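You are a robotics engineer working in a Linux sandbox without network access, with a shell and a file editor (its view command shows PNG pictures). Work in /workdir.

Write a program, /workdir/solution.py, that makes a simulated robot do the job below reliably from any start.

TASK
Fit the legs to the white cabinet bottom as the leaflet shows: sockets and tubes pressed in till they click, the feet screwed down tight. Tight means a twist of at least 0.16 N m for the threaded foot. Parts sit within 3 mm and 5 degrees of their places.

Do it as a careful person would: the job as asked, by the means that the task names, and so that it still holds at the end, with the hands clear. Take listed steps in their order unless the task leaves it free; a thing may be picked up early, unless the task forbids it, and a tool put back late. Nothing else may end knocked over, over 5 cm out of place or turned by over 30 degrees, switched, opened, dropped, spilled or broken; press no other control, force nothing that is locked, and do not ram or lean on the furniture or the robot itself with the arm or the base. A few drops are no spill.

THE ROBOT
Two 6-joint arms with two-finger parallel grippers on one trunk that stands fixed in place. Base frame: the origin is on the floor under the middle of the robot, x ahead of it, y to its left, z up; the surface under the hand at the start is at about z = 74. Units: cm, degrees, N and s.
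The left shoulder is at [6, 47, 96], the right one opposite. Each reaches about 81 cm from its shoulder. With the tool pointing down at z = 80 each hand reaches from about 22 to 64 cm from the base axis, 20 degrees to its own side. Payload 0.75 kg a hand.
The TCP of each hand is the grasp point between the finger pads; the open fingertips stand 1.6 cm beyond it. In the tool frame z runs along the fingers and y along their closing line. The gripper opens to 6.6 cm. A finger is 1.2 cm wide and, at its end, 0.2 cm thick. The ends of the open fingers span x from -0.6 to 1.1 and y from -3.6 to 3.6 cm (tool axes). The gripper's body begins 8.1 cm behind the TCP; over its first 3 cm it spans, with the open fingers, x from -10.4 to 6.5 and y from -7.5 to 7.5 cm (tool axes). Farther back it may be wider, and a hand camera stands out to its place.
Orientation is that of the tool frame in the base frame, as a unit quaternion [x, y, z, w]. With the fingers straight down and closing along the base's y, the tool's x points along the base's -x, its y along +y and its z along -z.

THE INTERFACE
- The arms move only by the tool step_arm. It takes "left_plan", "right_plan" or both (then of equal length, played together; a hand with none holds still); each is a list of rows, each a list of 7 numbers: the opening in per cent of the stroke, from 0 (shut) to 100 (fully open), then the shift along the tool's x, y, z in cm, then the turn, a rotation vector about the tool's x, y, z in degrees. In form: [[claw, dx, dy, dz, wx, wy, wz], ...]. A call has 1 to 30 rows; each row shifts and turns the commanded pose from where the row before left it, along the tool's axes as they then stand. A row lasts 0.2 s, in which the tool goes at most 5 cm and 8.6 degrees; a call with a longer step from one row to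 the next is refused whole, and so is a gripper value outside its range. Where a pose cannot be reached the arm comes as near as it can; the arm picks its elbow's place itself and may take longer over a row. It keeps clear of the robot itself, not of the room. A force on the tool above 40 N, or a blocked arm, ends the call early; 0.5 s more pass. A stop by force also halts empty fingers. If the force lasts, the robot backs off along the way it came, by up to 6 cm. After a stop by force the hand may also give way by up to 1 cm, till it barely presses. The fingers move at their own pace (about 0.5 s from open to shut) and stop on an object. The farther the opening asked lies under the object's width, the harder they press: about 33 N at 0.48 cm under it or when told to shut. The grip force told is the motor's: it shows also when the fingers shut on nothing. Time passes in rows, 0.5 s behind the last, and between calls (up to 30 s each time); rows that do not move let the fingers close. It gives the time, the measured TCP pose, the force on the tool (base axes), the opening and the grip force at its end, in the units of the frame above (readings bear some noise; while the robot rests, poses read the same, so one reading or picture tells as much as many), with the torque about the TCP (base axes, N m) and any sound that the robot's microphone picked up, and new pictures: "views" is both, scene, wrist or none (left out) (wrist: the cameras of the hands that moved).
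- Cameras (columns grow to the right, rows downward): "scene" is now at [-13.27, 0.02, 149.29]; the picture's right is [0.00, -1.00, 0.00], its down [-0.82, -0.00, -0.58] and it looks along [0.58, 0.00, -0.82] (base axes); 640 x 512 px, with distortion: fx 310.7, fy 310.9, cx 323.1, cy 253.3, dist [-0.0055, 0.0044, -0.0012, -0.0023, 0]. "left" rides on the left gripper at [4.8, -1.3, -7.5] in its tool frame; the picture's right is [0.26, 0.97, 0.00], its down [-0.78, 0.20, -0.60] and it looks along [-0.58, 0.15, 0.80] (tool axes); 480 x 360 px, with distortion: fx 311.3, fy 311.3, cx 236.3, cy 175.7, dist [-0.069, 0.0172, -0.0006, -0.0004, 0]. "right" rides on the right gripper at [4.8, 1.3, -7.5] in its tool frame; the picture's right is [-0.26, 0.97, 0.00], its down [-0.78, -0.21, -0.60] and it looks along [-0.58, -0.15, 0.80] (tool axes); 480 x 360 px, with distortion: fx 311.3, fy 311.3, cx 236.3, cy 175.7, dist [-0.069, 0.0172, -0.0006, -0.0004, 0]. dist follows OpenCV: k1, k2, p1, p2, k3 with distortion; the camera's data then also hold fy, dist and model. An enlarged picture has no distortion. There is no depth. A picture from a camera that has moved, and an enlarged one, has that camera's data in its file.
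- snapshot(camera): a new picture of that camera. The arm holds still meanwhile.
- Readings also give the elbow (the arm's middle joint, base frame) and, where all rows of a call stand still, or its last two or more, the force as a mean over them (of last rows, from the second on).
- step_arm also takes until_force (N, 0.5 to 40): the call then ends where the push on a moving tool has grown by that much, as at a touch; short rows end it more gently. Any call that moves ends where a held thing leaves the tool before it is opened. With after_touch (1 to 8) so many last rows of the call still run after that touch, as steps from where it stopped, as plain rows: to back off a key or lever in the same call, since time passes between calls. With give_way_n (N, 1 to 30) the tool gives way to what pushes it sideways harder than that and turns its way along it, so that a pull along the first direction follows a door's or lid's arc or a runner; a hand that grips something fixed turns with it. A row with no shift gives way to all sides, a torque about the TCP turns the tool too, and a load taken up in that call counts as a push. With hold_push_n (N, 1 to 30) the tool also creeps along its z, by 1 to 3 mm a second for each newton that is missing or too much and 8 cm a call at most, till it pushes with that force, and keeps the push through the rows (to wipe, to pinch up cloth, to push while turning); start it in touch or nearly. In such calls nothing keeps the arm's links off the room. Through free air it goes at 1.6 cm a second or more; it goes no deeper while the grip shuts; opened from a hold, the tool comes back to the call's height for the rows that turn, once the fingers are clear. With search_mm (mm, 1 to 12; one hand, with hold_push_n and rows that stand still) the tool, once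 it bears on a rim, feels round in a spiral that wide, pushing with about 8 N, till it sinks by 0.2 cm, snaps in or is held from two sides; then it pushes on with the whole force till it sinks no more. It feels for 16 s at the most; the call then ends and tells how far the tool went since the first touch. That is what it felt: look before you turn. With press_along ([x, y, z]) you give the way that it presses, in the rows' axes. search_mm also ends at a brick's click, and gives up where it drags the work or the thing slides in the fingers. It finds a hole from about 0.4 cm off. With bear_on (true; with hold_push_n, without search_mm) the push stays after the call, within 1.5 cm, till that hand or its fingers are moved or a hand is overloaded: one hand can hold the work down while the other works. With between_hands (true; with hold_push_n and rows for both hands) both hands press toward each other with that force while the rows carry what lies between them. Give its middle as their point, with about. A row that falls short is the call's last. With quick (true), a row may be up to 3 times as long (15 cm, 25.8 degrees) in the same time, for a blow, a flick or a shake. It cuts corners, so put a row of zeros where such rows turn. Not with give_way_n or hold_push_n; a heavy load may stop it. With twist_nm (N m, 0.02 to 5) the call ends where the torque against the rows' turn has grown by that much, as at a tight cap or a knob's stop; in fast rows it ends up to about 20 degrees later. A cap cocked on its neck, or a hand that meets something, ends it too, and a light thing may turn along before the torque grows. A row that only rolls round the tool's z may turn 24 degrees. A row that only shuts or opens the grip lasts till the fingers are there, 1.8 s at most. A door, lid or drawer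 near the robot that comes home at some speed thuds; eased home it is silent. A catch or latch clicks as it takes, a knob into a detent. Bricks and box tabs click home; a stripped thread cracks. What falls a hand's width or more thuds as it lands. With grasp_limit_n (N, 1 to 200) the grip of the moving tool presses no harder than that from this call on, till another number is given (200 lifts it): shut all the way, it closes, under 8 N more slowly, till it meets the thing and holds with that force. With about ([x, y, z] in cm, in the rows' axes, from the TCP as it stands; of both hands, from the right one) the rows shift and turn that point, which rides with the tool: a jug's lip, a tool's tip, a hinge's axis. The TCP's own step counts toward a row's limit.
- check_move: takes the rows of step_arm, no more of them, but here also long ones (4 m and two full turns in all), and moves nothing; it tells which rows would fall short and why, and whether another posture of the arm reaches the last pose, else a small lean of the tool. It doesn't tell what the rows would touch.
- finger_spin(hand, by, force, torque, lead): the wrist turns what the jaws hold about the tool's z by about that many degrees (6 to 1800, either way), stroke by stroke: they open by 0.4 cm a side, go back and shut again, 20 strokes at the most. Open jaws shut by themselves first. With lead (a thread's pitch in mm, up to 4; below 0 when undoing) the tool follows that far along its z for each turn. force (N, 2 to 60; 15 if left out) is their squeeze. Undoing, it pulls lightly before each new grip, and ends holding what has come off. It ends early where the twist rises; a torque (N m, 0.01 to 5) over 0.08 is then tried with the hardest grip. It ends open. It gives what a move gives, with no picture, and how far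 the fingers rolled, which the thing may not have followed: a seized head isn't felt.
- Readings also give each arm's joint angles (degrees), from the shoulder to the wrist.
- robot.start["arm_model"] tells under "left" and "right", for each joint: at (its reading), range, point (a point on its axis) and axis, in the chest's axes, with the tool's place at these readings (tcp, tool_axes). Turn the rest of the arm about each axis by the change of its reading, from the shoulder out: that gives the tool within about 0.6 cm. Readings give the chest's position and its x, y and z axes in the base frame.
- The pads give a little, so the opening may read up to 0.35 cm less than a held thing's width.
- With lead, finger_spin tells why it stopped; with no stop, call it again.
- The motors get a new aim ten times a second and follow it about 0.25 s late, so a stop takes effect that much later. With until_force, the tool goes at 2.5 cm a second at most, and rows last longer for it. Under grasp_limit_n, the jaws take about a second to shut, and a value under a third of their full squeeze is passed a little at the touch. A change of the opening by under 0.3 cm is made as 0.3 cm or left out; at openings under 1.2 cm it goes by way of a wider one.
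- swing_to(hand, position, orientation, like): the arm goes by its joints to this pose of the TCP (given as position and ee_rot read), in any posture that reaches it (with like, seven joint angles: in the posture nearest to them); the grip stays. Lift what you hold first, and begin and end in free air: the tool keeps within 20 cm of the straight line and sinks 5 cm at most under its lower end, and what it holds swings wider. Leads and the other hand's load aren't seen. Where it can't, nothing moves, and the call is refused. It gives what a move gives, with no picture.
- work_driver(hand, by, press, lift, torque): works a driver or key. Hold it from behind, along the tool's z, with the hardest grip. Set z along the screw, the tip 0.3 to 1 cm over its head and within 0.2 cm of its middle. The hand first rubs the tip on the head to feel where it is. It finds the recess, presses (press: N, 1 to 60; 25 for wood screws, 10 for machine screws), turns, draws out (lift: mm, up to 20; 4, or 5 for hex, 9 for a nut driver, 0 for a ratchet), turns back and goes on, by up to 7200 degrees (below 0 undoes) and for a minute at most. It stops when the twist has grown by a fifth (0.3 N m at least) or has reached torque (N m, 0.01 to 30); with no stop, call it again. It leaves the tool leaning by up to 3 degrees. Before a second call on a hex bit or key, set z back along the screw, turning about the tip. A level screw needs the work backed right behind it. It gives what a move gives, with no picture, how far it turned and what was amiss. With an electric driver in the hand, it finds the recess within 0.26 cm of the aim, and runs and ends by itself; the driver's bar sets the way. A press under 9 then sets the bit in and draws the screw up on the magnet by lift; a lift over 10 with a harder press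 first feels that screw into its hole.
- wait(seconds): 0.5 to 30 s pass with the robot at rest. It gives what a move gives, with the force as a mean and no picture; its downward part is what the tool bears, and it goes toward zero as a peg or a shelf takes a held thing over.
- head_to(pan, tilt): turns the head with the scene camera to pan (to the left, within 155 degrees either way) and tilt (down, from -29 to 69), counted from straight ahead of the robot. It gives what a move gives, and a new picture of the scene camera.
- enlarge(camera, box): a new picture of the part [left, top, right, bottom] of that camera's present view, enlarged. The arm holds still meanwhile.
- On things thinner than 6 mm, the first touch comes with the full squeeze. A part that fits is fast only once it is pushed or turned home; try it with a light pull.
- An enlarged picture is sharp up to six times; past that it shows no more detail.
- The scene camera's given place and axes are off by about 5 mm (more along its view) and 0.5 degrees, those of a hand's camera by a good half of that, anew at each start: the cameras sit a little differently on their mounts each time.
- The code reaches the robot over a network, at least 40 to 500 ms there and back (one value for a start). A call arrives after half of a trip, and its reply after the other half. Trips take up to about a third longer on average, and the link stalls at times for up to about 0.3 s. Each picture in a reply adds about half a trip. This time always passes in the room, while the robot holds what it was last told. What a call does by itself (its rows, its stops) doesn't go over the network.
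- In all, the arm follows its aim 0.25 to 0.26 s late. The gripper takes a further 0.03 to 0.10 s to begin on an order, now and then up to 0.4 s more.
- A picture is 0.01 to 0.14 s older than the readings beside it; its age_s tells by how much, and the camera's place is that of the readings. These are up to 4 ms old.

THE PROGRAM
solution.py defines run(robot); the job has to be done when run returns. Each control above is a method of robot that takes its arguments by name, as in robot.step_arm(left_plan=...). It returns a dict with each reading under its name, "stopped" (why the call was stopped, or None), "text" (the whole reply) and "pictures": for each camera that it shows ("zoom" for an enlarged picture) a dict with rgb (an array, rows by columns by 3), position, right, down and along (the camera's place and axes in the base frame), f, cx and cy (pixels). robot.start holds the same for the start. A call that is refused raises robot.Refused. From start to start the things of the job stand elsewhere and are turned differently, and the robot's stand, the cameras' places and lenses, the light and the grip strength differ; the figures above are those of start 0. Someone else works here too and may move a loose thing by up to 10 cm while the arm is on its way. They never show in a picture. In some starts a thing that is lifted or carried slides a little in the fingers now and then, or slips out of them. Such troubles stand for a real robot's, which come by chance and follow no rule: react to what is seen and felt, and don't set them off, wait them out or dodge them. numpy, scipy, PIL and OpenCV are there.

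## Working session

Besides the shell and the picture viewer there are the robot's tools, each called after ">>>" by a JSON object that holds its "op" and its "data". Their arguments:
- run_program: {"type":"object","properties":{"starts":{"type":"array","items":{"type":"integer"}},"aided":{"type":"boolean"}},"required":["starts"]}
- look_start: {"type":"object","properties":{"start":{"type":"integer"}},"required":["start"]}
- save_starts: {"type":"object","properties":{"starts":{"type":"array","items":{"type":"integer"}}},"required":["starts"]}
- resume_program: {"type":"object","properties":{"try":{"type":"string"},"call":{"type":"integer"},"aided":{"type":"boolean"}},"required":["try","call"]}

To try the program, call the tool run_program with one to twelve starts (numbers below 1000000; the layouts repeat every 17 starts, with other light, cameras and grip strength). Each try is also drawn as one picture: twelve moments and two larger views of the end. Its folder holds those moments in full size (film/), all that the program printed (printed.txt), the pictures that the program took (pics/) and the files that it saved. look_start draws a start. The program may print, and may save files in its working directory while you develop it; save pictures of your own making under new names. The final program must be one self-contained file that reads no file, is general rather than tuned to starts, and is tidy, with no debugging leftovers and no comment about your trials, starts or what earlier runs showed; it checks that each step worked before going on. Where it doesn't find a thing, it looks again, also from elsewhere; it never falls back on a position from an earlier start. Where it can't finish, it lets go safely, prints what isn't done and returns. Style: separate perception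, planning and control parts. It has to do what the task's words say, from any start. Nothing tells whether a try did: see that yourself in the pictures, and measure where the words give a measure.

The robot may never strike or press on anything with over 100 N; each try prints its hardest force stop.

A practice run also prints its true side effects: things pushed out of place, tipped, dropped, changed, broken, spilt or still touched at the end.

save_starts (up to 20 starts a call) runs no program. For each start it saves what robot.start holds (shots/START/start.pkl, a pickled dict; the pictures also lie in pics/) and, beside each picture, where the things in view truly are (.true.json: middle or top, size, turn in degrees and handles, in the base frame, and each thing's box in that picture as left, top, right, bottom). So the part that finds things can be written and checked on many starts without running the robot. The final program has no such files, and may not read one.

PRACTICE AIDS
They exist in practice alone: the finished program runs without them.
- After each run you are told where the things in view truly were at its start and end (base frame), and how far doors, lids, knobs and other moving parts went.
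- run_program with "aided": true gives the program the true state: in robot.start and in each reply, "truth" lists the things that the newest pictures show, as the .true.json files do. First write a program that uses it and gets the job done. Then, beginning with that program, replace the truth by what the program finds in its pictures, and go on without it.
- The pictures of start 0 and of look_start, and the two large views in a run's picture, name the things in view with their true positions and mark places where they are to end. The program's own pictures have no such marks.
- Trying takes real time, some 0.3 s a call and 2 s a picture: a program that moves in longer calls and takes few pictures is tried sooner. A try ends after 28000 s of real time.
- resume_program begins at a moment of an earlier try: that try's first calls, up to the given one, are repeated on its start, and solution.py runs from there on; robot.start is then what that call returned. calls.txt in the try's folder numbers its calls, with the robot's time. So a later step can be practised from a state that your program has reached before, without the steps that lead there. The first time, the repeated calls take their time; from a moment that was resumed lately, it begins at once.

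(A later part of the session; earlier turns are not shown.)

```bash
cd /workdir && cat src/40_plan*
```

```text
# ======================================================================================
# Planning
# ======================================================================================

AZIMUTHS = np.arange(0, 360, 15)
PITCHES = np.array([0] + [sign * pitch for pitch in (10, 20, 30, 45, 60, 75, 90, 105, 120, 135) for sign in (-1, 1)])
BACK_OFF = 5.5          # from a grasp, along the fingers
LIFT = 3.5
HOVER = 2.5             # over a site, while the camera looks at it
CAGE = 3.3              # the opening with which the fingertips roll a lying tube
SWEEP_STEP = 5          # degrees between the tool poses of a screwing stroke
STAGE_COST = 7.0
ROLL_COST = 3.0


def pinch(height, azimuth, pitch):
    """The tool's pose, in a part's frame, when it holds the part at this height on its axis."""
    return shift(0, 0, height) @ turn("z", azimuth) @ turn("y", 180 - np.asarray(pitch)) @ shift(-PINCH)


def backed(tool, distance=BACK_OFF):
    return tool @ shift(0, 0, -distance)


def lean(tool):
    return angle(tool[..., :3, 2], -UP)


def aligned(T, thing):
    """The pose T, turned about its axis as the part is now, so far as the part's shape allows."""
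    M = inverse(T) @ thing.pose
    about = np.degrees(np.arctan2(M[1, 0] - M[0, 1], M[0, 0] + M[1, 1]))
    return T @ turn("z", about if thing.kind.round else 180 * round(about / 180))


def openings(kind):
    return min(kind.width + 1.8, STROKE), kind.width + 0.8


def crowding(gap):
    return np.where(gap > -0.35, excess(-gap, -0.55, 0.24), np.inf)


def strain(arm, tools):
    """How ill each of these tool poses suits the arm; infinite where it is out of reach."""
    q = arm.cal.joints(tools)
    bend = q[..., 2] - arm.kin.crook
    inside = np.all((q > arm.kin.low + 5) & (q < arm.kin.high - (5, 1.5, 5, 8, 4, 5)), -1)
    cost = excess(-bend, -38, 15) + excess(-q[..., 4], -38, 13) + excess(np.abs(q[..., 3]), 20, 55)
    gap = room(tools, np.vstack([BODY, (0, 0, 0, 4)]), ROBOT, -np.inf, within=1.5)
    cost = cost + excess(np.abs(q[..., 5]), 150, 20) + excess(-gap, -1.5, 1.0)
    return np.where(inside & (bend > 14) & (q[..., 4] > 14) & (gap > 0), cost, np.inf)


def blindness(arm, tools, point):
    """The cost of this point's lying beyond the top of the hand camera's picture."""
    seen = apply(inverse(tools @ arm.cal.mount()), [point])[..., 0, :]
    above = np.degrees(np.arctan2(-seen[..., 1], seen[..., 2]))
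    return np.where(above < 46, excess(above, 32, 5), np.inf)


@cache
def grasps(kind):
    """The ways to pinch a kind of part, by height, pitch and azimuth, and how poor each is."""
    tools = np.array([pinch(height, AZIMUTHS, PITCHES[:, None]) for height in kind.holds])
    others = [Thing(Shape(kind.shape.solids[1:]), np.eye(4))]
    gap = np.minimum(room(tools, hand_balls(kind.width), others, -np.inf) + 0.3,
                     room(tools, BODY, [part(kind, np.eye(4))], -np.inf))
    shallow = 1.2 * np.arange(len(kind.holds))[:, None, None]
    return tools, np.where(gap > 0.3, crowding(gap), np.inf) + shallow + (PITCHES[:, None] / 55) ** 2


@dataclass(eq=False)
class Target:
    """A pose in which to leave a part, the turns about its axis that do as well, and the cost of what remains."""
    pose: np.ndarray
    turns: np.ndarray
    site: tuple = None
    remainder: float = 0.0


@dataclass
class Pick:
    """A grasp of a part, which may first have to be rolled aside."""
    cost: float
    arm: object
    thing: Thing
    roll: np.ndarray
    grasp: np.ndarray
    opening: float

    @property
    def tool(self):
        return shift(self.roll) @ self.thing.pose @ self.grasp


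@dataclass
class Place:
    cost: float
    target: Target
    pose: np.ndarray
    opening: float


@dataclass
class Route:
    """The first pick of a part, where it may be left, and for each arm and grasp the cost of going on."""
    pick: Pick
    targets: list
    onward: dict


class Planner:
    """Chooses hands, grasps, places and ways."""

    def __init__(self, world, arms):
        self.world, self.arms = world, arms
        self.failed = []        # tool poses at which something did not work

    # ---- grasping and placing

    def handling(self, tools, kind, things, lift=LIFT, wanted=True):
        """For each arm, the cost of having the hand at each of these poses round a part; and the best opening."""
        costs = {arm: np.full(tools.shape[:-2], np.inf) for arm in self.arms}
        some = wanted & (lean(tools) < 85)
        for arm, cost in costs.items():
            T = tools[some]
            cost[some] = strain(arm, T) + 0.2 * (strain(arm, backed(T)) + strain(arm, shift(0, 0, lift) @ T))
        some = np.isfinite(np.min(list(costs.values()), axis=0))
        crowd, opening = np.full((2,) + some.shape, np.inf), np.array(openings(kind))
        for k in (0, 1):
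            way = np.array([backed(tools[some], d) for d in (0, 2, BACK_OFF)])
            crowd[k][some] = crowding(room(way, hand_balls(opening[k]), things, within=0.6).min(0)) + 1.5 * k
            some &= crowd[0] > 1.5
        grazing = angle(tools[..., :3, :3] @ (-0.55, 0, 0.83), -UP)
        common = crowd.min(0) + (lean(tools) / 45) ** 2 + excess(grazing, 45, 22)
        return {arm: cost + common for arm, cost in costs.items()}, opening[crowd.argmin(0)]

    def leaving(self, tools, kind, target, things, wanted=True, lift=LIFT):
        """The same, for leaving a part at a target."""
        if target.site is None:
            return self.handling(tools, kind, things, lift, wanted)
        costs, opening = self.handling(tools, kind, things, lift + kind.entry, wanted & (lean(tools) < kind.slant))
        extra = 8 * (lean(tools) / kind.slant) ** 2 + self.distrust(tools)
        site = target.pose[:3, 3] - (kind.seat + kind.entry) * UP
        return {arm: cost + extra + blindness(arm, tools, site) for arm, cost in costs.items()}, opening

    def distrust(self, tools):
        """The cost of being like a tool pose at which something did not work."""
        return sum(8 * np.exp(-(length(tools[..., :3, 3] - tool[:3, 3]) / 3) ** 2 - (turning(tool, tools) / 25) ** 2)
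                   for tool in self.failed)

    def eased(self, thing, things):
        """How far to roll a lying tube from what flanks it, so that the fingers get round it."""
        if thing.kind is not TUBE or abs(thing.tilt - 90) > 10:
            return np.zeros(3)
        steps = np.arange(-2, 2.1, 0.25)
        rolls = steps[:, None] * unit(np.cross(thing.pose[:3, 2], UP))
        axis = apply(thing.pose, np.linspace(0.3, 7.7, 8)[:, None] * UP) + rolls[:, None]
        gaps = np.min([t.distance(axis) for t in things] + [self.world.table.inside(axis) - 2], axis=(0, 2))
        return rolls[np.argmax(gaps.clip(max=3.2) - 0.1 * np.abs(steps))]

    def best_pick(self, parts, onward, near=None):
        """The cheapest grasp of one of these parts; with `near`, one that is little turned from that tool pose."""
        picks = []
        for thing in parts:
            grips, own = grasps(thing.kind)
            things = self.world.things(thing)
            eased = self.eased(thing, things)
            for roll in [0 * eased] + [eased] * bool(eased.any()):
                tools = shift(roll) @ thing.pose @ grips
                wanted = np.isfinite(own + np.min(list(onward.values()), axis=0))
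                costs, opening = self.handling(tools, thing.kind, things, wanted=wanted)
                extra = own + self.distrust(tools) + ROLL_COST * roll.any()
                extra = extra + (0 if near is None else turning(near, tools) / 25)
                for arm in onward:
                    cost = costs[arm] + extra + onward[arm]
                    k = np.unravel_index(np.argmin(cost), cost.shape)
                    picks.append(Pick(cost[k], arm, thing, roll, grips[k], opening[k]))
        return min(picks, key=lambda pick: pick.cost)

    def straddle(self, arm, tube):
        """The tool's pose with its fingertips on the shoulders of a lying tube."""
        tools = shift(tube.middle) @ turn("z", heading(tube.pose[:3, 2]) + np.array([[0], [180]]))
        tools = (tools @ turn("y", np.arange(130, 231, 10)) @ shift(-PINCH)).reshape(-1, 4, 4)
        tools[:, 2, 3] += tube.middle[2] + 0.85 - apply(tools, hand_balls(CAGE)[:, :3])[..., 2].min(1)
        gaps = room(shift(0, 0, 0.4) @ tools, hand_balls(CAGE), self.world.things(tube))
        cost = strain(arm, tools) + crowding(gaps) + (lean(tools) / 30) ** 2 + turning(arm.tool, tools) / 90
        return tools[np.argmin(cost)] if np.isfinite(cost.min()) else None

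    def spots(self, parts, count):
        """Free level places, on the table or the panel, on which to set one of these parts down."""
        world = self.world
        grid = np.array([(x, y, TABLE) for x in np.arange(24, 62, 2.0) for y in np.arange(-44, 45, 2.0)])
        grid[world.panel.covers(grid, -4), 2] += PANEL_THICKNESS
        others = [t for t in world.things(*parts[:len(parts) == 1]) if t is not world.panel]
        gap = np.min([t.distance(grid + UP) for t in others] + [world.table.inside(grid) - 2]
                     + [length(grid - apply(world.panel.pose, (*site, 0))) - 2.5 for site in SITES]
                     + [np.where(grid[:, 2] > TABLE, 9, world.panel.distance(grid + UP))], axis=0)
        reach = np.array([length((grid - arm.kin.shoulder)[:, :2]) for arm in self.arms])
        cost = np.where(gap > 4.5, excess(reach.max(0), 50, 8) + excess(-gap, -8, 2.5), np.inf)
        found = []
        while len(found) < count and np.isfinite(cost.min()):
            found.append(grid[np.argmin(cost)])
            cost = cost + 30 * np.exp(-(length(grid - found[-1]) / 8) ** 2)
            cost[np.all(grid == found[-1], 1)] = np.inf
        return found

    def stages(self, kind, parts, lying):
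        """Targets at which to set a part down for a new grasp."""
        attitudes = [turn("z", yaw) @ turn("x", kind.lying) for yaw in range(0, 360, 30)] if lying else [np.eye(4)]
        turns = AZIMUTHS if kind.round or not lying else np.array([0, 180])
        found = []
        for spot in self.spots(parts, 4 if lying else 8):
            for attitude in attitudes:
                T = kind.at(spot, attitude).pose
                found.append(Target(shift(0, 0, spot[2] - part(kind, T).corners[:, 2].min()) @ T, turns))
        return found

    def site_target(self, kind, site):
        return Target(self.world.seat(site, kind), AZIMUTHS if kind.round else np.array([0, 180]), site)

    def route(self, parts, site=None):
        """How to begin to bring one of these parts to this site, or else out of the way."""
        kind, things = parts[0].kind, self.world.things(*parts)
        grips, own = grasps(kind)
        onward, targets = {arm: np.full(own.shape, np.inf) for arm in self.arms}, []
        for stops in range(3):
            fresh = self.stages(kind, parts, lying=stops == 2) if stops else [self.site_target(kind, site)][:bool(site)]
            before = dict(onward)
            for target in fresh:
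                costs = self.leaving(target.pose @ grips, kind, target, things, np.isfinite(own))[0]
                if stops and site:
                    target.remainder = STAGE_COST + min((costs[arm] + own + before[arm]).min() for arm in self.arms)
                for arm, cost in costs.items():
                    turned = np.min([np.roll(cost, -int(a) // 15, -1) for a in target.turns], axis=0)
                    onward[arm] = np.minimum(onward[arm], turned + target.remainder)
            targets += [target for target in fresh if np.isfinite(target.remainder)]
            pick = self.best_pick(parts, onward)
            if pick.cost < (stops + 1) * (STAGE_COST + 3):
                break
        return Route(pick, targets, onward)

    def best_place(self, arm, kind, held, targets):
        """Where the arm is to leave the part that lies so in its hand."""
        places = [Place(np.inf, None, None, STROKE)]
        for target in targets:
            poses = target.pose @ turn("z", np.arange(0, 360, 5) if len(target.turns) > 2 else target.turns)
            tools = poses @ inverse(held)
            costs, opening = self.leaving(tools, kind, target, self.world.things(), lift=HOVER)
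            cost = costs[arm] + target.remainder + np.nan_to_num(np.abs(arm.cal.joints(tools) - arm.q)[:, 5]) / 400
            k = np.argmin(cost)
            places.append(Place(cost[k], target, poses[k], opening[k]))
        return min(places, key=lambda place: place.cost)

    def top_hold(self, kind, site):
        """The most upright grasp of the part that stands at this site."""
        thing, (grips, own) = part(kind, self.world.seat(site, kind)), grasps(kind)
        others = [t for t in self.world.things() if t.kind is not kind or length(t.middle - thing.middle) > 2]
        tools = thing.pose @ grips
        costs, opening = self.leaving(tools, kind, self.site_target(kind, site), others)
        costs = {arm: cost + own for arm, cost in costs.items()}
        arm = min(self.arms, key=lambda arm: costs[arm].min())
        k = np.unravel_index(np.argmin(costs[arm]), own.shape)
        return Pick(costs[arm][k], arm, thing, np.zeros(3), grips[k], opening[k])

    def strokes(self, foot):
        """The arm and the longest clockwise sweep of tool poses, in the foot's frame, for screwing it down."""
        azimuths, best = np.arange(720, 0, -SWEEP_STEP), (-np.inf, None, None)
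        things = self.world.things()
        for arm, pitch in itertools.product(self.arms, (0, -8, 8, -16, 16, -25, 25, -35, 35)):
            tools = pinch(FOOT.holds[0], azimuths, pitch)
            poses = foot @ tools
            cost = strain(arm, poses) + 0.1 * strain(arm, shift(0, 0, 2) @ poses)
            cost += crowding(room(poses, hand_balls(STROKE), things))
            good = np.isfinite(cost) & (np.abs(np.diff(arm.cal.joints(poses), axis=0, prepend=np.nan)).max(1) < 25)
            for first, last in np.flatnonzero(np.diff(np.r_[0, good, 0])).reshape(-1, 2):
                merit = min(SWEEP_STEP * (last - first), 300) / 25 - abs(pitch) / 4 - np.median(cost[first:last])
                if last - first > 8 and merit > best[0]:
                    spare = max(last - first - 61, 0) // 2
                    best = (merit, arm, tools[first + spare:last - spare])
        return best[1:]

    # ---- ways through the air

    @staticmethod
    def raised(arm, q, height):
        """Postures that take the tool up to this height, drawing it in where the arm is too short."""
        T = arm.cal.tool(q)
        path = [q]
        for rise in np.arange(1.5, height - T[2, 3] + 1.5, 1.5):
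            wrist = T[:3, 3] - arm.kin.hand * T[:3, 2] + rise * UP - arm.kin.shoulder
            span = max(length(wrist - rise * UP), 57.0)
            inward = max(length(wrist[:2]) - np.sqrt(span ** 2 - wrist[2] ** 2), 0)
            step = arm.cal.joints(shift(*(-inward * unit(wrist[:2])), rise) @ T)
            if not (np.abs(step - path[-1]).max() < 25 and 10 < step[4] < arm.kin.high[4] - 2):
                step = path[-1] - (0, 1.8, 0, 0, 0, 0)
            path.append(step)
        return path

    def way(self, arm, goal, balls):
        """The lowest way to this posture on which the hand and its load keep clear: up, across and down."""
        things, best = self.world.things() + ROBOT, (-np.inf, None)
        for height in (0, 84, 87, 90, 93, 96, 100, 105, 110):
            up, down = self.raised(arm, arm.q, height), self.raised(arm, goal, height)[::-1]
            across = np.linspace(up[-1], down[0], int(np.abs(up[-1] - down[0]).max() / 2) + 2)
            tools = arm.cal.tool(np.vstack([up, across, down]))
            gaps = room(tools, balls, things)
            travel = np.r_[0, np.cumsum(length(np.diff(apply(tools, balls[::9, :3]), axis=0)).max(1))]
            wanted = np.minimum(gaps[0] + 0.2 * travel, gaps[-1] + 0.2 * (travel[-1] - travel)).clip(max=2.6)
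            margin = (gaps - wanted).min()
            if margin > best[0]:
                best = (margin, [leg[1:] for leg in (up, across, down) if len(leg) > 1])
            if margin > -0.3:
                break
        return best[1]

    def beside(self, arm, tool):
        """The tool pose drawn back from where the camera looks, so that the load does not hide what is under it."""
        balls = np.vstack([hand_balls(arm.gap), np.c_[arm.load.corners, np.zeros(len(arm.load.corners))]])
        away = unit((tool @ arm.cal.mount() - tool @ arm.load.pose)[:3, 3] * (1, 1, 0))
        for distance in (3.0, 2.0, 1.0):
            shifted = shift(-distance * away) @ tool
            if strain(arm, shifted) < strain(arm, tool) + 4 and room(shifted, balls, self.world.things()) > 1.2:
                return shifted
        return tool

    def aside(self, arm):
        """A posture over the table in which the arm does not hide the panel from the scene camera."""
        spot = np.array([38.0, np.sign(arm.kin.shoulder[1]) * 38, 97.0])
        return np.r_[arm.cal.joints(shift(spot) @ turn("y", 180))[:5], arm.q[5]]

    def outlooks(self, arm, point, height):
        """Tool poses at this height from which the hand's camera looks at the point, the most upright first."""
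        found = []
        for (about_x, about_y), yaw in itertools.product(
                ((0, 0), (0, -8), (0, 18), (22, 12), (-22, 12), (0, 36)), range(0, 360, 30)):
            tool = shift(0, 0, height) @ turn("z", yaw) @ turn("y", 180 + about_y) @ turn("x", about_x)
            eye, ray = (tool @ arm.cal.mount())[:3, [3, 2]].T
            tool = shift(point - eye + ray * (eye[2] - point[2]) / ray[2]) @ tool
            if strain(arm, tool) < 2.5 and room(tool, hand_balls(STROKE), self.world.things(), within=7) > 6:
                found.append(tool)
        return found

    def patrol(self, arm):
        """Postures in which the hand's camera looks, as steeply as may be, over this arm's side of the table."""
        side, postures = np.sign(arm.kin.shoulder[1]), []
        for x, y in ((38, 5), (60, 5), (60, 28), (60, 50), (38, 50), (38, 28)):
            tools = self.outlooks(arm, np.array([x, side * y, TABLE]), 98)
            if tools:
                postures.append(arm.cal.joints(min(tools, key=lambda T: lean(T @ arm.cal.mount()) + 5 * strain(arm, T))))
        return postures

    def viewpoints(self, arm, count):
        """Postures, as unlike as may be, in which the hand's camera looks at the panel or the nearer board."""
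        world = self.world
        slabs = [world.panel] + sorted(world.boards, key=lambda b: length(b.middle - arm.kin.shoulder))[:1]
        postures = arm.cal.joints(np.array([tool for s in slabs for tool in self.outlooks(arm, s.middle, 95)]))
        chosen = [postures[0]]
        while len(chosen) < count:
            apart = length((postures[:, None] - chosen) / (20, 25, 35, 20, 25, 90)).min(1)
            chosen.append(postures[np.argmax(apart)])
        return chosen[:1] + sorted(chosen[1:], key=lambda q: q[5] * np.sign(-chosen[0][5]))

    # ---- the panel's place

    def reach(self, panel, site):
        point = apply(panel, (*site, 0))
        return np.array([length((point - arm.kin.shoulder)[..., :2]) for arm in self.arms])

    def can_slide(self, arm, d):
        """Whether the hand that holds the panel can slide it by x, y and a turn."""
        world = self.world
        rim = np.array([a + t * np.subtract(b, a) for a, b in outline(14, 12, -0.6) for t in np.arange(0, 1, 0.04)])
        way = np.array([world.panel.moved(t * level(d)).pose for t in np.linspace(0, 1, 12)])
        tools = way @ inverse(world.panel.pose) @ arm.tool
        others = world.boards + world.leaflet + [p for p in world.parts if not world.panel.covers(p.middle)]
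        for thing in others:
            gaps = room(way, np.c_[rim, np.zeros(len(rim))], [thing], -np.inf)
            if gaps.min() < min(gaps[0], 1.0) - 0.25 or gaps[-1] < min(gaps[0], 2.5 if thing.kind else 1.0) - 0.25:
                return False
        return np.isfinite(strain(arm, tools)).all() and room(tools[1:], hand_balls(STROKE), others).min() > 0.5

    def working_place(self, arm, pressing=None):
        """Where to slide the panel so that its sites are in easy reach and there is room round the loose parts,
        above all round those of the pressing kind."""
        world, options = self.world, []
        beside = [p for p in world.parts if not world.panel.covers(p.middle)]
        middles = np.reshape([p.middle for p in beside], (-1, 3))
        weights = np.array([6 if p.kind is pressing else 1 for p in beside])
        for d in itertools.product(np.arange(6, -17, -1.0), np.arange(-9, 10, 1.5), (0, -8, 8)):
            end = world.panel.moved(level(d))
            reaches = np.array([self.reach(end.pose, site) for site in SITES])
            sites = apply(end.pose, [(*site, 0) for site in SITES])
            if world.table.inside(sites).min() > 3 and sites[:, 0].min() > 25:
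                options.append((excess(reaches.min(1), 51, 3).sum() + 0.3 * excess(reaches.max(1), 55, 6).sum()
                                + excess(-sites[:, 0], -31, 3).sum() + weights @ excess(-end.distance(middles), -6.5, 3)
                                + 0.08 * length(np.array(d[:2])) + 0.1 * abs(d[2]), d))
        d = next((d for _, d in sorted(options) if self.can_slide(arm, d)), np.zeros(3))
        return world.panel.moved(level(d)).pose

    def home_place(self, arm):
        """The nearest to its first place that the panel can be pushed."""
        back = offset(self.world.panel.pose, self.world.home)[[0, 1, 5]]
        misses = itertools.product(np.arange(-3, 1.1, 0.5), np.arange(-3, 3.1, 0.5), (0, -5, 5, -10, 10))
        misses = sorted(misses, key=lambda m: np.hypot(m[0] + 1, m[1]) + 0.15 * abs(m[2]))
        d = next((back + m for m in misses if self.can_slide(arm, back + m)), np.zeros(3))
        return self.world.panel.moved(level(d)).pose
```

```bash
cd /workdir && cat src/60_moves*
```

```text
# ======================================================================================
# Control: the steps of the work
# ======================================================================================

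PARKED = np.array([-25.0, -16.0, 110.0, 0.0, 86.0, 0.0])
DOWN = (0, 0, -0.5, 0, 0, 0)
THREAD = 0.4            # cm a turn
DOWN_WITHIN = 0.2       # a foot that is seen so near to its seat may be at its thread's end
RUNNING = 0.16          # N m: the most that the wrist reads while a foot turns freely
TIGHT = RUNNING + 0.17

# Where a part is tried till it goes in, from its place as it is seen: how far, and which way.
TRIES = [(0, 0), (0, 0), (0.15, 0), (0.15, 120), (0.15, 240), (0, 0), (0.15, 60), (0.15, 180), (0.15, 300),
         (0.3, 30), (0.3, 150), (0.3, 270)]


def up(T, height):
    return shift(0, 0, height) @ T


class Fitter:
    """Picks parts up, puts them down, and makes them fast."""

    def __init__(self, eyes, planner):
        self.eyes, self.planner, self.world = eyes, planner, planner.world

    # ---- getting about

    def check(self, arm, stopped):
        if arm.load and not arm.grips(arm.load.kind):
            kind, arm.load = arm.load.kind, None
            raise Setback(f"the {kind.name} slipped out of the {arm.name} hand")
        if stopped:
            raise Setback(f"the {arm.name} arm was stopped: {stopped}")

    def travel(self, arm, goal, opening=None):
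        """Goes through free air to this posture."""
        if not np.isfinite(goal).all():
            raise Setback(f"a pose is out of the {arm.name} arm's reach")
        balls = hand_balls(STROKE)
        if arm.load:
            corners = arm.load.corners[::2]
            balls = np.vstack([hand_balls(arm.load.kind.width), np.c_[corners, np.zeros(len(corners))]])
        if arm.adrift:
            arm.line(up(arm.tool, 3), pace=0.4)
            arm.anchor()
        for k, leg in enumerate(self.planner.way(arm, goal, balls)):
            self.check(arm, arm.follow(leg, opening if k else None, pace=1.0 if arm.load else 1.2))
        if opening not in (None, arm.opening):
            arm.grip(opening)

    def move(self, arm, tool, pace=0.5):
        self.check(arm, arm.line(tool, pace=pace))

    def retreat(self, arm, tool, pace=0.5):
        """Moves away from the work, and more slowly if the joints' friction sets off a stop."""
        self.check(arm, arm.line(tool, pace=pace) and arm.line(tool, pace=0.15))

    def park(self, arm):
        if arm.adrift or np.abs(arm.q - PARKED).max() > 4:
            self.travel(arm, PARKED)
            arm.anchor()

    def let_go(self, arm, opening):
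        """Opens the hand, a little at first so that the part comes to rest, and draws it back."""
        arm.load = None
        arm.grip(min(arm.gap + 0.6, STROKE), grasp_limit_n=200)
        arm.grip(max(opening, arm.opening))
        self.retreat(arm, backed(arm.tool))

    # ---- picking up

    def roll(self, pick):
        """Rolls a lying tube aside between the fingertips."""
        arm, tool = pick.arm, self.planner.straddle(pick.arm, pick.thing)
        if tool is None:
            self.planner.failed.append(pick.tool)
            raise Setback("the tube cannot be reached")
        self.travel(arm, arm.cal.joints(up(tool, 3)), CAGE)
        self.move(arm, up(tool, 1))
        self.move(arm, tool, 0.2)
        say("   straddle", offset(tool, arm.tool))  #DEV
        self.move(arm, shift(pick.roll + 0.3 * unit(pick.roll)) @ tool, 0.1)
        say("   rolled", offset(tool, arm.tool), "wanted", pick.roll)  #DEV
        self.retreat(arm, up(arm.tool, 3))
        rolled = pick.thing.moved(np.r_[pick.roll, 0, 0, 0])
        self.world.parts[self.world.parts.index(pick.thing)] = rolled
        return rolled

    def close_on(self, pick):
        """From just over a part: comes down round it and shuts the hand."""
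        arm = pick.arm
        stopped = arm.line(backed(pick.tool, 3.5), opening=pick.opening, pace=0.6) or arm.line(pick.tool, pace=0.3)
        if not stopped and length(offset(pick.tool, arm.tool)[:3]) > 0.3:
            stopped = arm.line(shift(offset(arm.tool, pick.tool)[:3].clip(-0.3, 0.3)) @ pick.tool, pace=0.3)
        say("   at grasp", offset(pick.tool, arm.tool), "F", arm.force)  #DEV
        arrived = not stopped and (inverse(arm.tool) @ pick.tool)[2, 3] < 0.5
        if not arrived or arm.grip(0, grasp_limit_n=200) or not arm.grips(pick.thing.kind):
            self.planner.failed.append(pick.tool)
            arm.grip(pick.opening)
            self.retreat(arm, backed(arm.tool))
            raise Setback(f"the {arm.name} hand did not get hold of the {pick.thing.kind.name}")

    def lift(self, pick):
        """Lifts the gripped part; but sets it back if it stood in a site and the panel comes along."""
        arm, start = pick.arm, pick.arm.tool
        arm.load = part(pick.thing.kind, inverse(pick.grasp))
        self.world.parts.remove(pick.thing)
        self.retreat(arm, up(start, LIFT))
        picture = arm.look()
        self.eyes.load(arm, picture)
        if not all(self.eyes.panel(arm, picture, site, lately=True) for site in self.world.sites_near(pick.thing, 2.5)):
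            self.planner.failed.append(start)
            self.retreat(arm, start, 0.2)
            self.let_go(arm, pick.opening)
            raise Setback(f"the {pick.thing.kind.name} does not come free of the panel")

    def pick_up(self, route):
        pick, arm = route.pick, route.pick.arm
        onward, rolls = {arm: route.onward[arm]}, 0
        for _ in range(5):
            self.travel(arm, arm.cal.joints(backed(pick.tool)), pick.opening)
            seen = self.eyes.part(arm, pick.thing)
            if seen is None or seen.kind is not pick.thing.kind:
                raise Setback(f"the {pick.thing.kind.name} is not where it was seen")
            before, pick = pick, self.planner.best_pick([seen], onward, near=pick.tool)
            say(f"   pick cost {pick.cost:.1f} lean {lean(pick.tool):.0f} roll {pick.roll} opening {pick.opening:.1f}")  #DEV
            if not np.isfinite(pick.cost):
                break
            if pick.roll.any() and rolls < 2:
                pick, rolls = replace(pick, thing=self.roll(pick), roll=np.zeros(3)), rolls + 1
            elif length(offset(before.tool, pick.tool)[:3]) < 2.5 and turning(before.tool, pick.tool) < 22:
                pick = replace(pick, roll=np.zeros(3))
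                self.close_on(pick)
                self.lift(pick)
                return arm
        self.planner.failed.append(route.pick.tool)
        raise Setback(f"no grasp was found for the {pick.thing.kind.name}")

    # ---- putting down

    def put_down(self, arm, place):
        """Sets the part down for a new grasp."""
        kind = arm.load.kind
        self.travel(arm, arm.cal.joints(up(place.pose @ inverse(arm.load.pose), LIFT)))
        self.eyes.load(arm, arm.look())
        tool = aligned(place.pose, arm.carried) @ inverse(arm.load.pose)
        self.move(arm, up(tool, 1.2))
        self.move(arm, up(tool, -0.25), 0.2)
        say("   put", offset(tool, arm.tool), "F", arm.force)  #DEV
        self.world.parts.append(part(kind, place.pose))
        self.let_go(arm, place.opening)

    # ---- putting in

    def sight_site(self, arm, target):
        """Brings the part near its site, so that the camera sees both; tells how it can be put in there."""
        kind, site = arm.load.kind, target.site

        def best_place():
            return self.planner.best_place(arm, kind, arm.load.pose, [self.planner.site_target(kind, site)])

        for _ in range(3):
            place = best_place()
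            if not np.isfinite(place.cost):
                return place
            tool = place.pose @ inverse(arm.load.pose)
            self.travel(arm, arm.cal.joints(self.planner.beside(arm, up(tool, kind.entry + HOVER))))
            picture = arm.look()
            if self.eyes.load(arm, picture) and self.eyes.panel(arm, picture, site):
                return best_place()
            self.travel(arm, self.planner.aside(arm))
            self.eyes.survey(parts=False)
            if length(self.world.seat(site, kind)[:3, 3] - place.pose[:3, 3]) < 1.2:
                self.planner.failed.append(tool)
        raise Setback(f"the {kind.name}'s place was not found")

    def close_in(self, arm, tool, height, bias):
        """Lets the load down in short steps till it hangs at this height over where it is with this tool pose;
        tells by how much the aim has to be off for that, or None if something is in the way."""
        def miss():
            return ((arm.tool - tool) @ arm.load.pose)[:3, 3]

        for _ in range(9):
            over = miss()[2] - height
            if over < 0.16:
                break
            if over > 0.8 and bias[2] < -0.4:
                return None
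            wanted = height + over * (0.55 if length(miss()[:2]) < 0.1 or over > 0.6 else 0.75) - 0.05
            self.move(arm, shift(bias) @ up(tool, wanted), 0.15)
            bias = bias - 0.6 * (miss() - wanted * UP).clip(-0.25, 0.25)
            say("     down", miss(), "bias", bias)  #DEV
        return bias

    def insert(self, arm, place):
        """Feels the part into its place, where it then lies loose."""
        kind, site, bias = arm.load.kind, place.target.site, np.zeros(3)
        depth, tool = kind.entry - kind.play, place.pose @ inverse(arm.load.pose)

        def miss():
            return arm.carried.pose[:3, 3] - self.world.seat(site, kind)[:3, 3]

        self.travel(arm, arm.cal.joints(up(tool, kind.entry + 1.5)))
        self.world.handled = site
        for distance, way in TRIES:
            picture = arm.look()
            self.eyes.load(arm, picture)
            if not self.eyes.panel(arm, picture, site, lately=True):
                raise Setback("the panel is not where it was seen")
            tool = aligned(self.world.seat(site, kind), arm.carried) @ inverse(arm.load.pose)
            tool = shift(distance * turn("z", way)[:3, 0]) @ tool
            bias = self.close_in(arm, tool, kind.entry, bias * (1, 1, 0))
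            if bias is None:
                self.world.pending = site
                self.retreat(arm, up(arm.tool, 2))
                break
            say("   near", miss())  #DEV
            self.move(arm, shift(bias) @ up(tool, kind.entry - min(0.65, depth + 0.25)), 0.12)
            say("   probe", miss(), "F", arm.force)  #DEV
            if miss()[2] < kind.entry - min(0.28, 0.6 * depth):
                if miss()[2] > kind.play + 0.15:
                    self.move(arm, up(arm.tool, kind.play - miss()[2] - 0.1), 0.2)
                say("   in", miss(), "F", arm.force)  #DEV
                if self.eyes.panel(arm, arm.look(), site, lately=True) and length(miss()[:2]) < 0.6:
                    return
            self.retreat(arm, up(arm.tool, kind.entry + 1.1 - miss()[2]), 0.3)
            if arm.adrift:
                arm.anchor()
        self.planner.failed.append(tool)
        raise Setback(f"the {kind.name} did not go in")

    def press(self, arm, site):
        """Presses the held part straight down, harder and harder, till it clicks; tells the greatest force."""
        point, rest, hardest = apply(self.world.panel.pose, (*site, 0)), arm.slack(DOWN), 0.0
        for push in (6, 12, 17, 21, 25, 28, 31, 34, 37, 41, 46, 52):
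            stopped = arm.clicked or arm.send([rest + arm.lead(point, push)] * 2)
            hardest = max(hardest, arm.force[2])
            say(f"   press {push}", arm.tool[:3, 3] - point, "F", arm.force)  #DEV
            if stopped or arm.clicked:
                break
        arm.send([arm.slack((0,) * 6) + arm.lead(point, 3)] * 2)
        return hardest

    def gauge(self, arm, site, kind, lately=False):
        """How high over its seat the part stands that the hand sees in this site; None if none stands in it."""
        picture = arm.look()
        if not self.eyes.panel(arm, picture, site, lately):
            raise Setback("the panel is not where it was seen")
        height = self.eyes.height(arm, picture, site, kind)
        if height is None and kind not in self.world.legs[site]:
            self.eyes.stray(arm, site, kind)
        return height

    def inspect(self, arm, goal, opening, site, kind):
        """Brings one hand over a site, and gauges the part there."""
        for other in self.planner.arms:
            if other is not arm:
                self.park(other)
        self.travel(arm, arm.cal.joints(goal), opening)
        return self.gauge(arm, site, kind)

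    def look_into(self, site, kind):
        """The most upright grasp of the part that stands in this site, with the hand over it; None if none does."""
        pick = self.planner.top_hold(kind, site)
        if not np.isfinite(pick.cost):
            raise Setback(f"the {kind.name}'s place cannot be reached")
        height = self.inspect(pick.arm, backed(pick.tool), pick.opening, site, kind)
        if height is None:
            return None
        return replace(pick, thing=part(kind, up(self.world.seat(site, kind), np.clip(height, 0, kind.entry))))

    def take_hold(self, site, kind):
        pick = self.look_into(site, kind)
        if pick is None:
            raise Setback(f"the {kind.name} is not in its place")
        self.close_on(pick)
        self.world.handled = site
        return pick

    def slide_panel(self, arm, site, place):
        """Slides the panel, which the hand holds by a leg, to where `place` tells. The leg can turn in the grip,
        so the hand looks at the panel after each pass."""
        world = self.world
        world.handled = site
        for _ in range(4):
            grip, goal = inverse(world.panel.pose) @ arm.tool, place(arm)
            if length(apply(goal, PANEL.corners) - world.panel.corners).max() < 1.6:
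                break
            say("   goal", offset(world.panel.pose, goal))  #DEV
            stopped = arm.line(goal @ grip, pace=0.35)
            say("   slide", offset(goal @ grip, arm.tool), "F", arm.force)  #DEV
            arm.send([arm.slack((0,) * 6)] * 2)
            world.panel = world.panel.moved(level(offset(world.panel.pose, arm.tool @ inverse(grip))[[0, 1, 5]]))
            if stopped or not self.eyes.panel(arm, arm.look(), site):
                break
        world.bench = world.panel.pose

    # ---- screwing

    def tighten(self, arm, axis):
        """Leans into the thread with a firm grip; True once the foot stands against a twist that makes it tight."""
        arm.send([arm.aim] * 3, 0, grasp_limit_n=200)
        held, felt = False, [0.0]
        for twist in (0.25, 0.35, 0.45, 0.45) * arm.grips(FOOT):
            before = arm.tool
            arm.send([arm.slack((0, 0, -0.05, 0, 0, -2)) + arm.lead(axis, 6, twist)] * 3)
            gone = -offset(before, arm.tool)[5]
            say(f"   tighten gone {gone:.2f} torque {arm.torque} F {arm.force} moved {offset(before, arm.tool)[:3]}")  #DEV
            felt.append(arm.torque[2])
            held = felt[-1] > TIGHT and (gone < 0.8 or felt[-2] > TIGHT)
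            if held or arm.adrift or (len(felt) > 2 and max(felt) < RUNNING):
                break
        if not arm.adrift:
            arm.send([arm.slack((0,) * 6)] * 2)
        return held

    def stroke(self, arm, tools, heights):
        """Turns the foot through these tool poses with a grip that slips before anything is forced;
        tells through how many it went, and whether it came to the thread's end."""
        path = arm.cal.joints(tools)
        arm.send([arm.aim] * 6, 0, grasp_limit_n=9)
        if not arm.grips(FOOT):
            return 0, False
        for k in range(0, len(path) - 1, 20):
            low = heights[k:k + 21].min() < DOWN_WITHIN
            stopped = arm.follow(path[k + 1:k + 21], **({"twist_nm": 0.2} if low else {}))
            say(f"   turn {k} miss {offset(tools[min(k + 20, len(path) - 1)], arm.tool)} torque {arm.torque} F {arm.force}")  #DEV
            if stopped or (low and arm.torque[2] > 0.2):
                return k + np.argmin(turning(arm.tool, tools[k:k + 21])), True
        return len(path) - 1, heights[0] < DOWN_WITHIN

    def screw(self, site):
        """Screws down the foot that lies in the tube at this site, and sees after each stroke how far it has come."""
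        arm, sweep = self.planner.strokes(self.world.seat(site, FOOT))
        if arm is None:
            raise Setback("the foot cannot be reached")
        over = [backed(up(self.world.seat(site, FOOT), FOOT.play) @ sweep[0], d) for d in (3, 2, 1, 0)]
        goal = next((tool for tool in over if np.isfinite(strain(arm, tool))), over[-1])
        height = self.inspect(arm, goal, STROKE, site, FOOT)
        self.world.handled = site
        turned, ended = 0, False
        while height is not None and turned < 2200:
            seat = self.world.seat(site, FOOT)
            heights = (min(height, FOOT.play) - THREAD * SWEEP_STEP * np.arange(len(sweep)) / 360).clip(min=0)
            tools = np.array([up(seat, z) for z in heights]) @ sweep
            self.move(arm, tools[0], 0.3)
            if not (ended and height < DOWN_WITHIN):
                gone, ended = self.stroke(arm, tools, heights)
            elif self.tighten(arm, seat[:3, 3]):
                return self.let_go(arm, STROKE)
            else:
                gone, ended = 0, False
            turned += max(gone * SWEEP_STEP, 40)
            say(f"   stroke {gone * SWEEP_STEP} total {turned}")  #DEV
            arm.grip(STROKE, grasp_limit_n=200)
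            back = up(seat, heights[0] + 0.8) @ sweep[gone::-1]
            self.check(arm, arm.follow(arm.cal.joints(back), pace=1.3))
            if arm.adrift:
                arm.anchor()
            height = self.gauge(arm, site, FOOT, lately=True)
        self.retreat(arm, backed(arm.tool))
        raise Setback("the foot is not in its place" if height is None else "the foot does not get tight")
```

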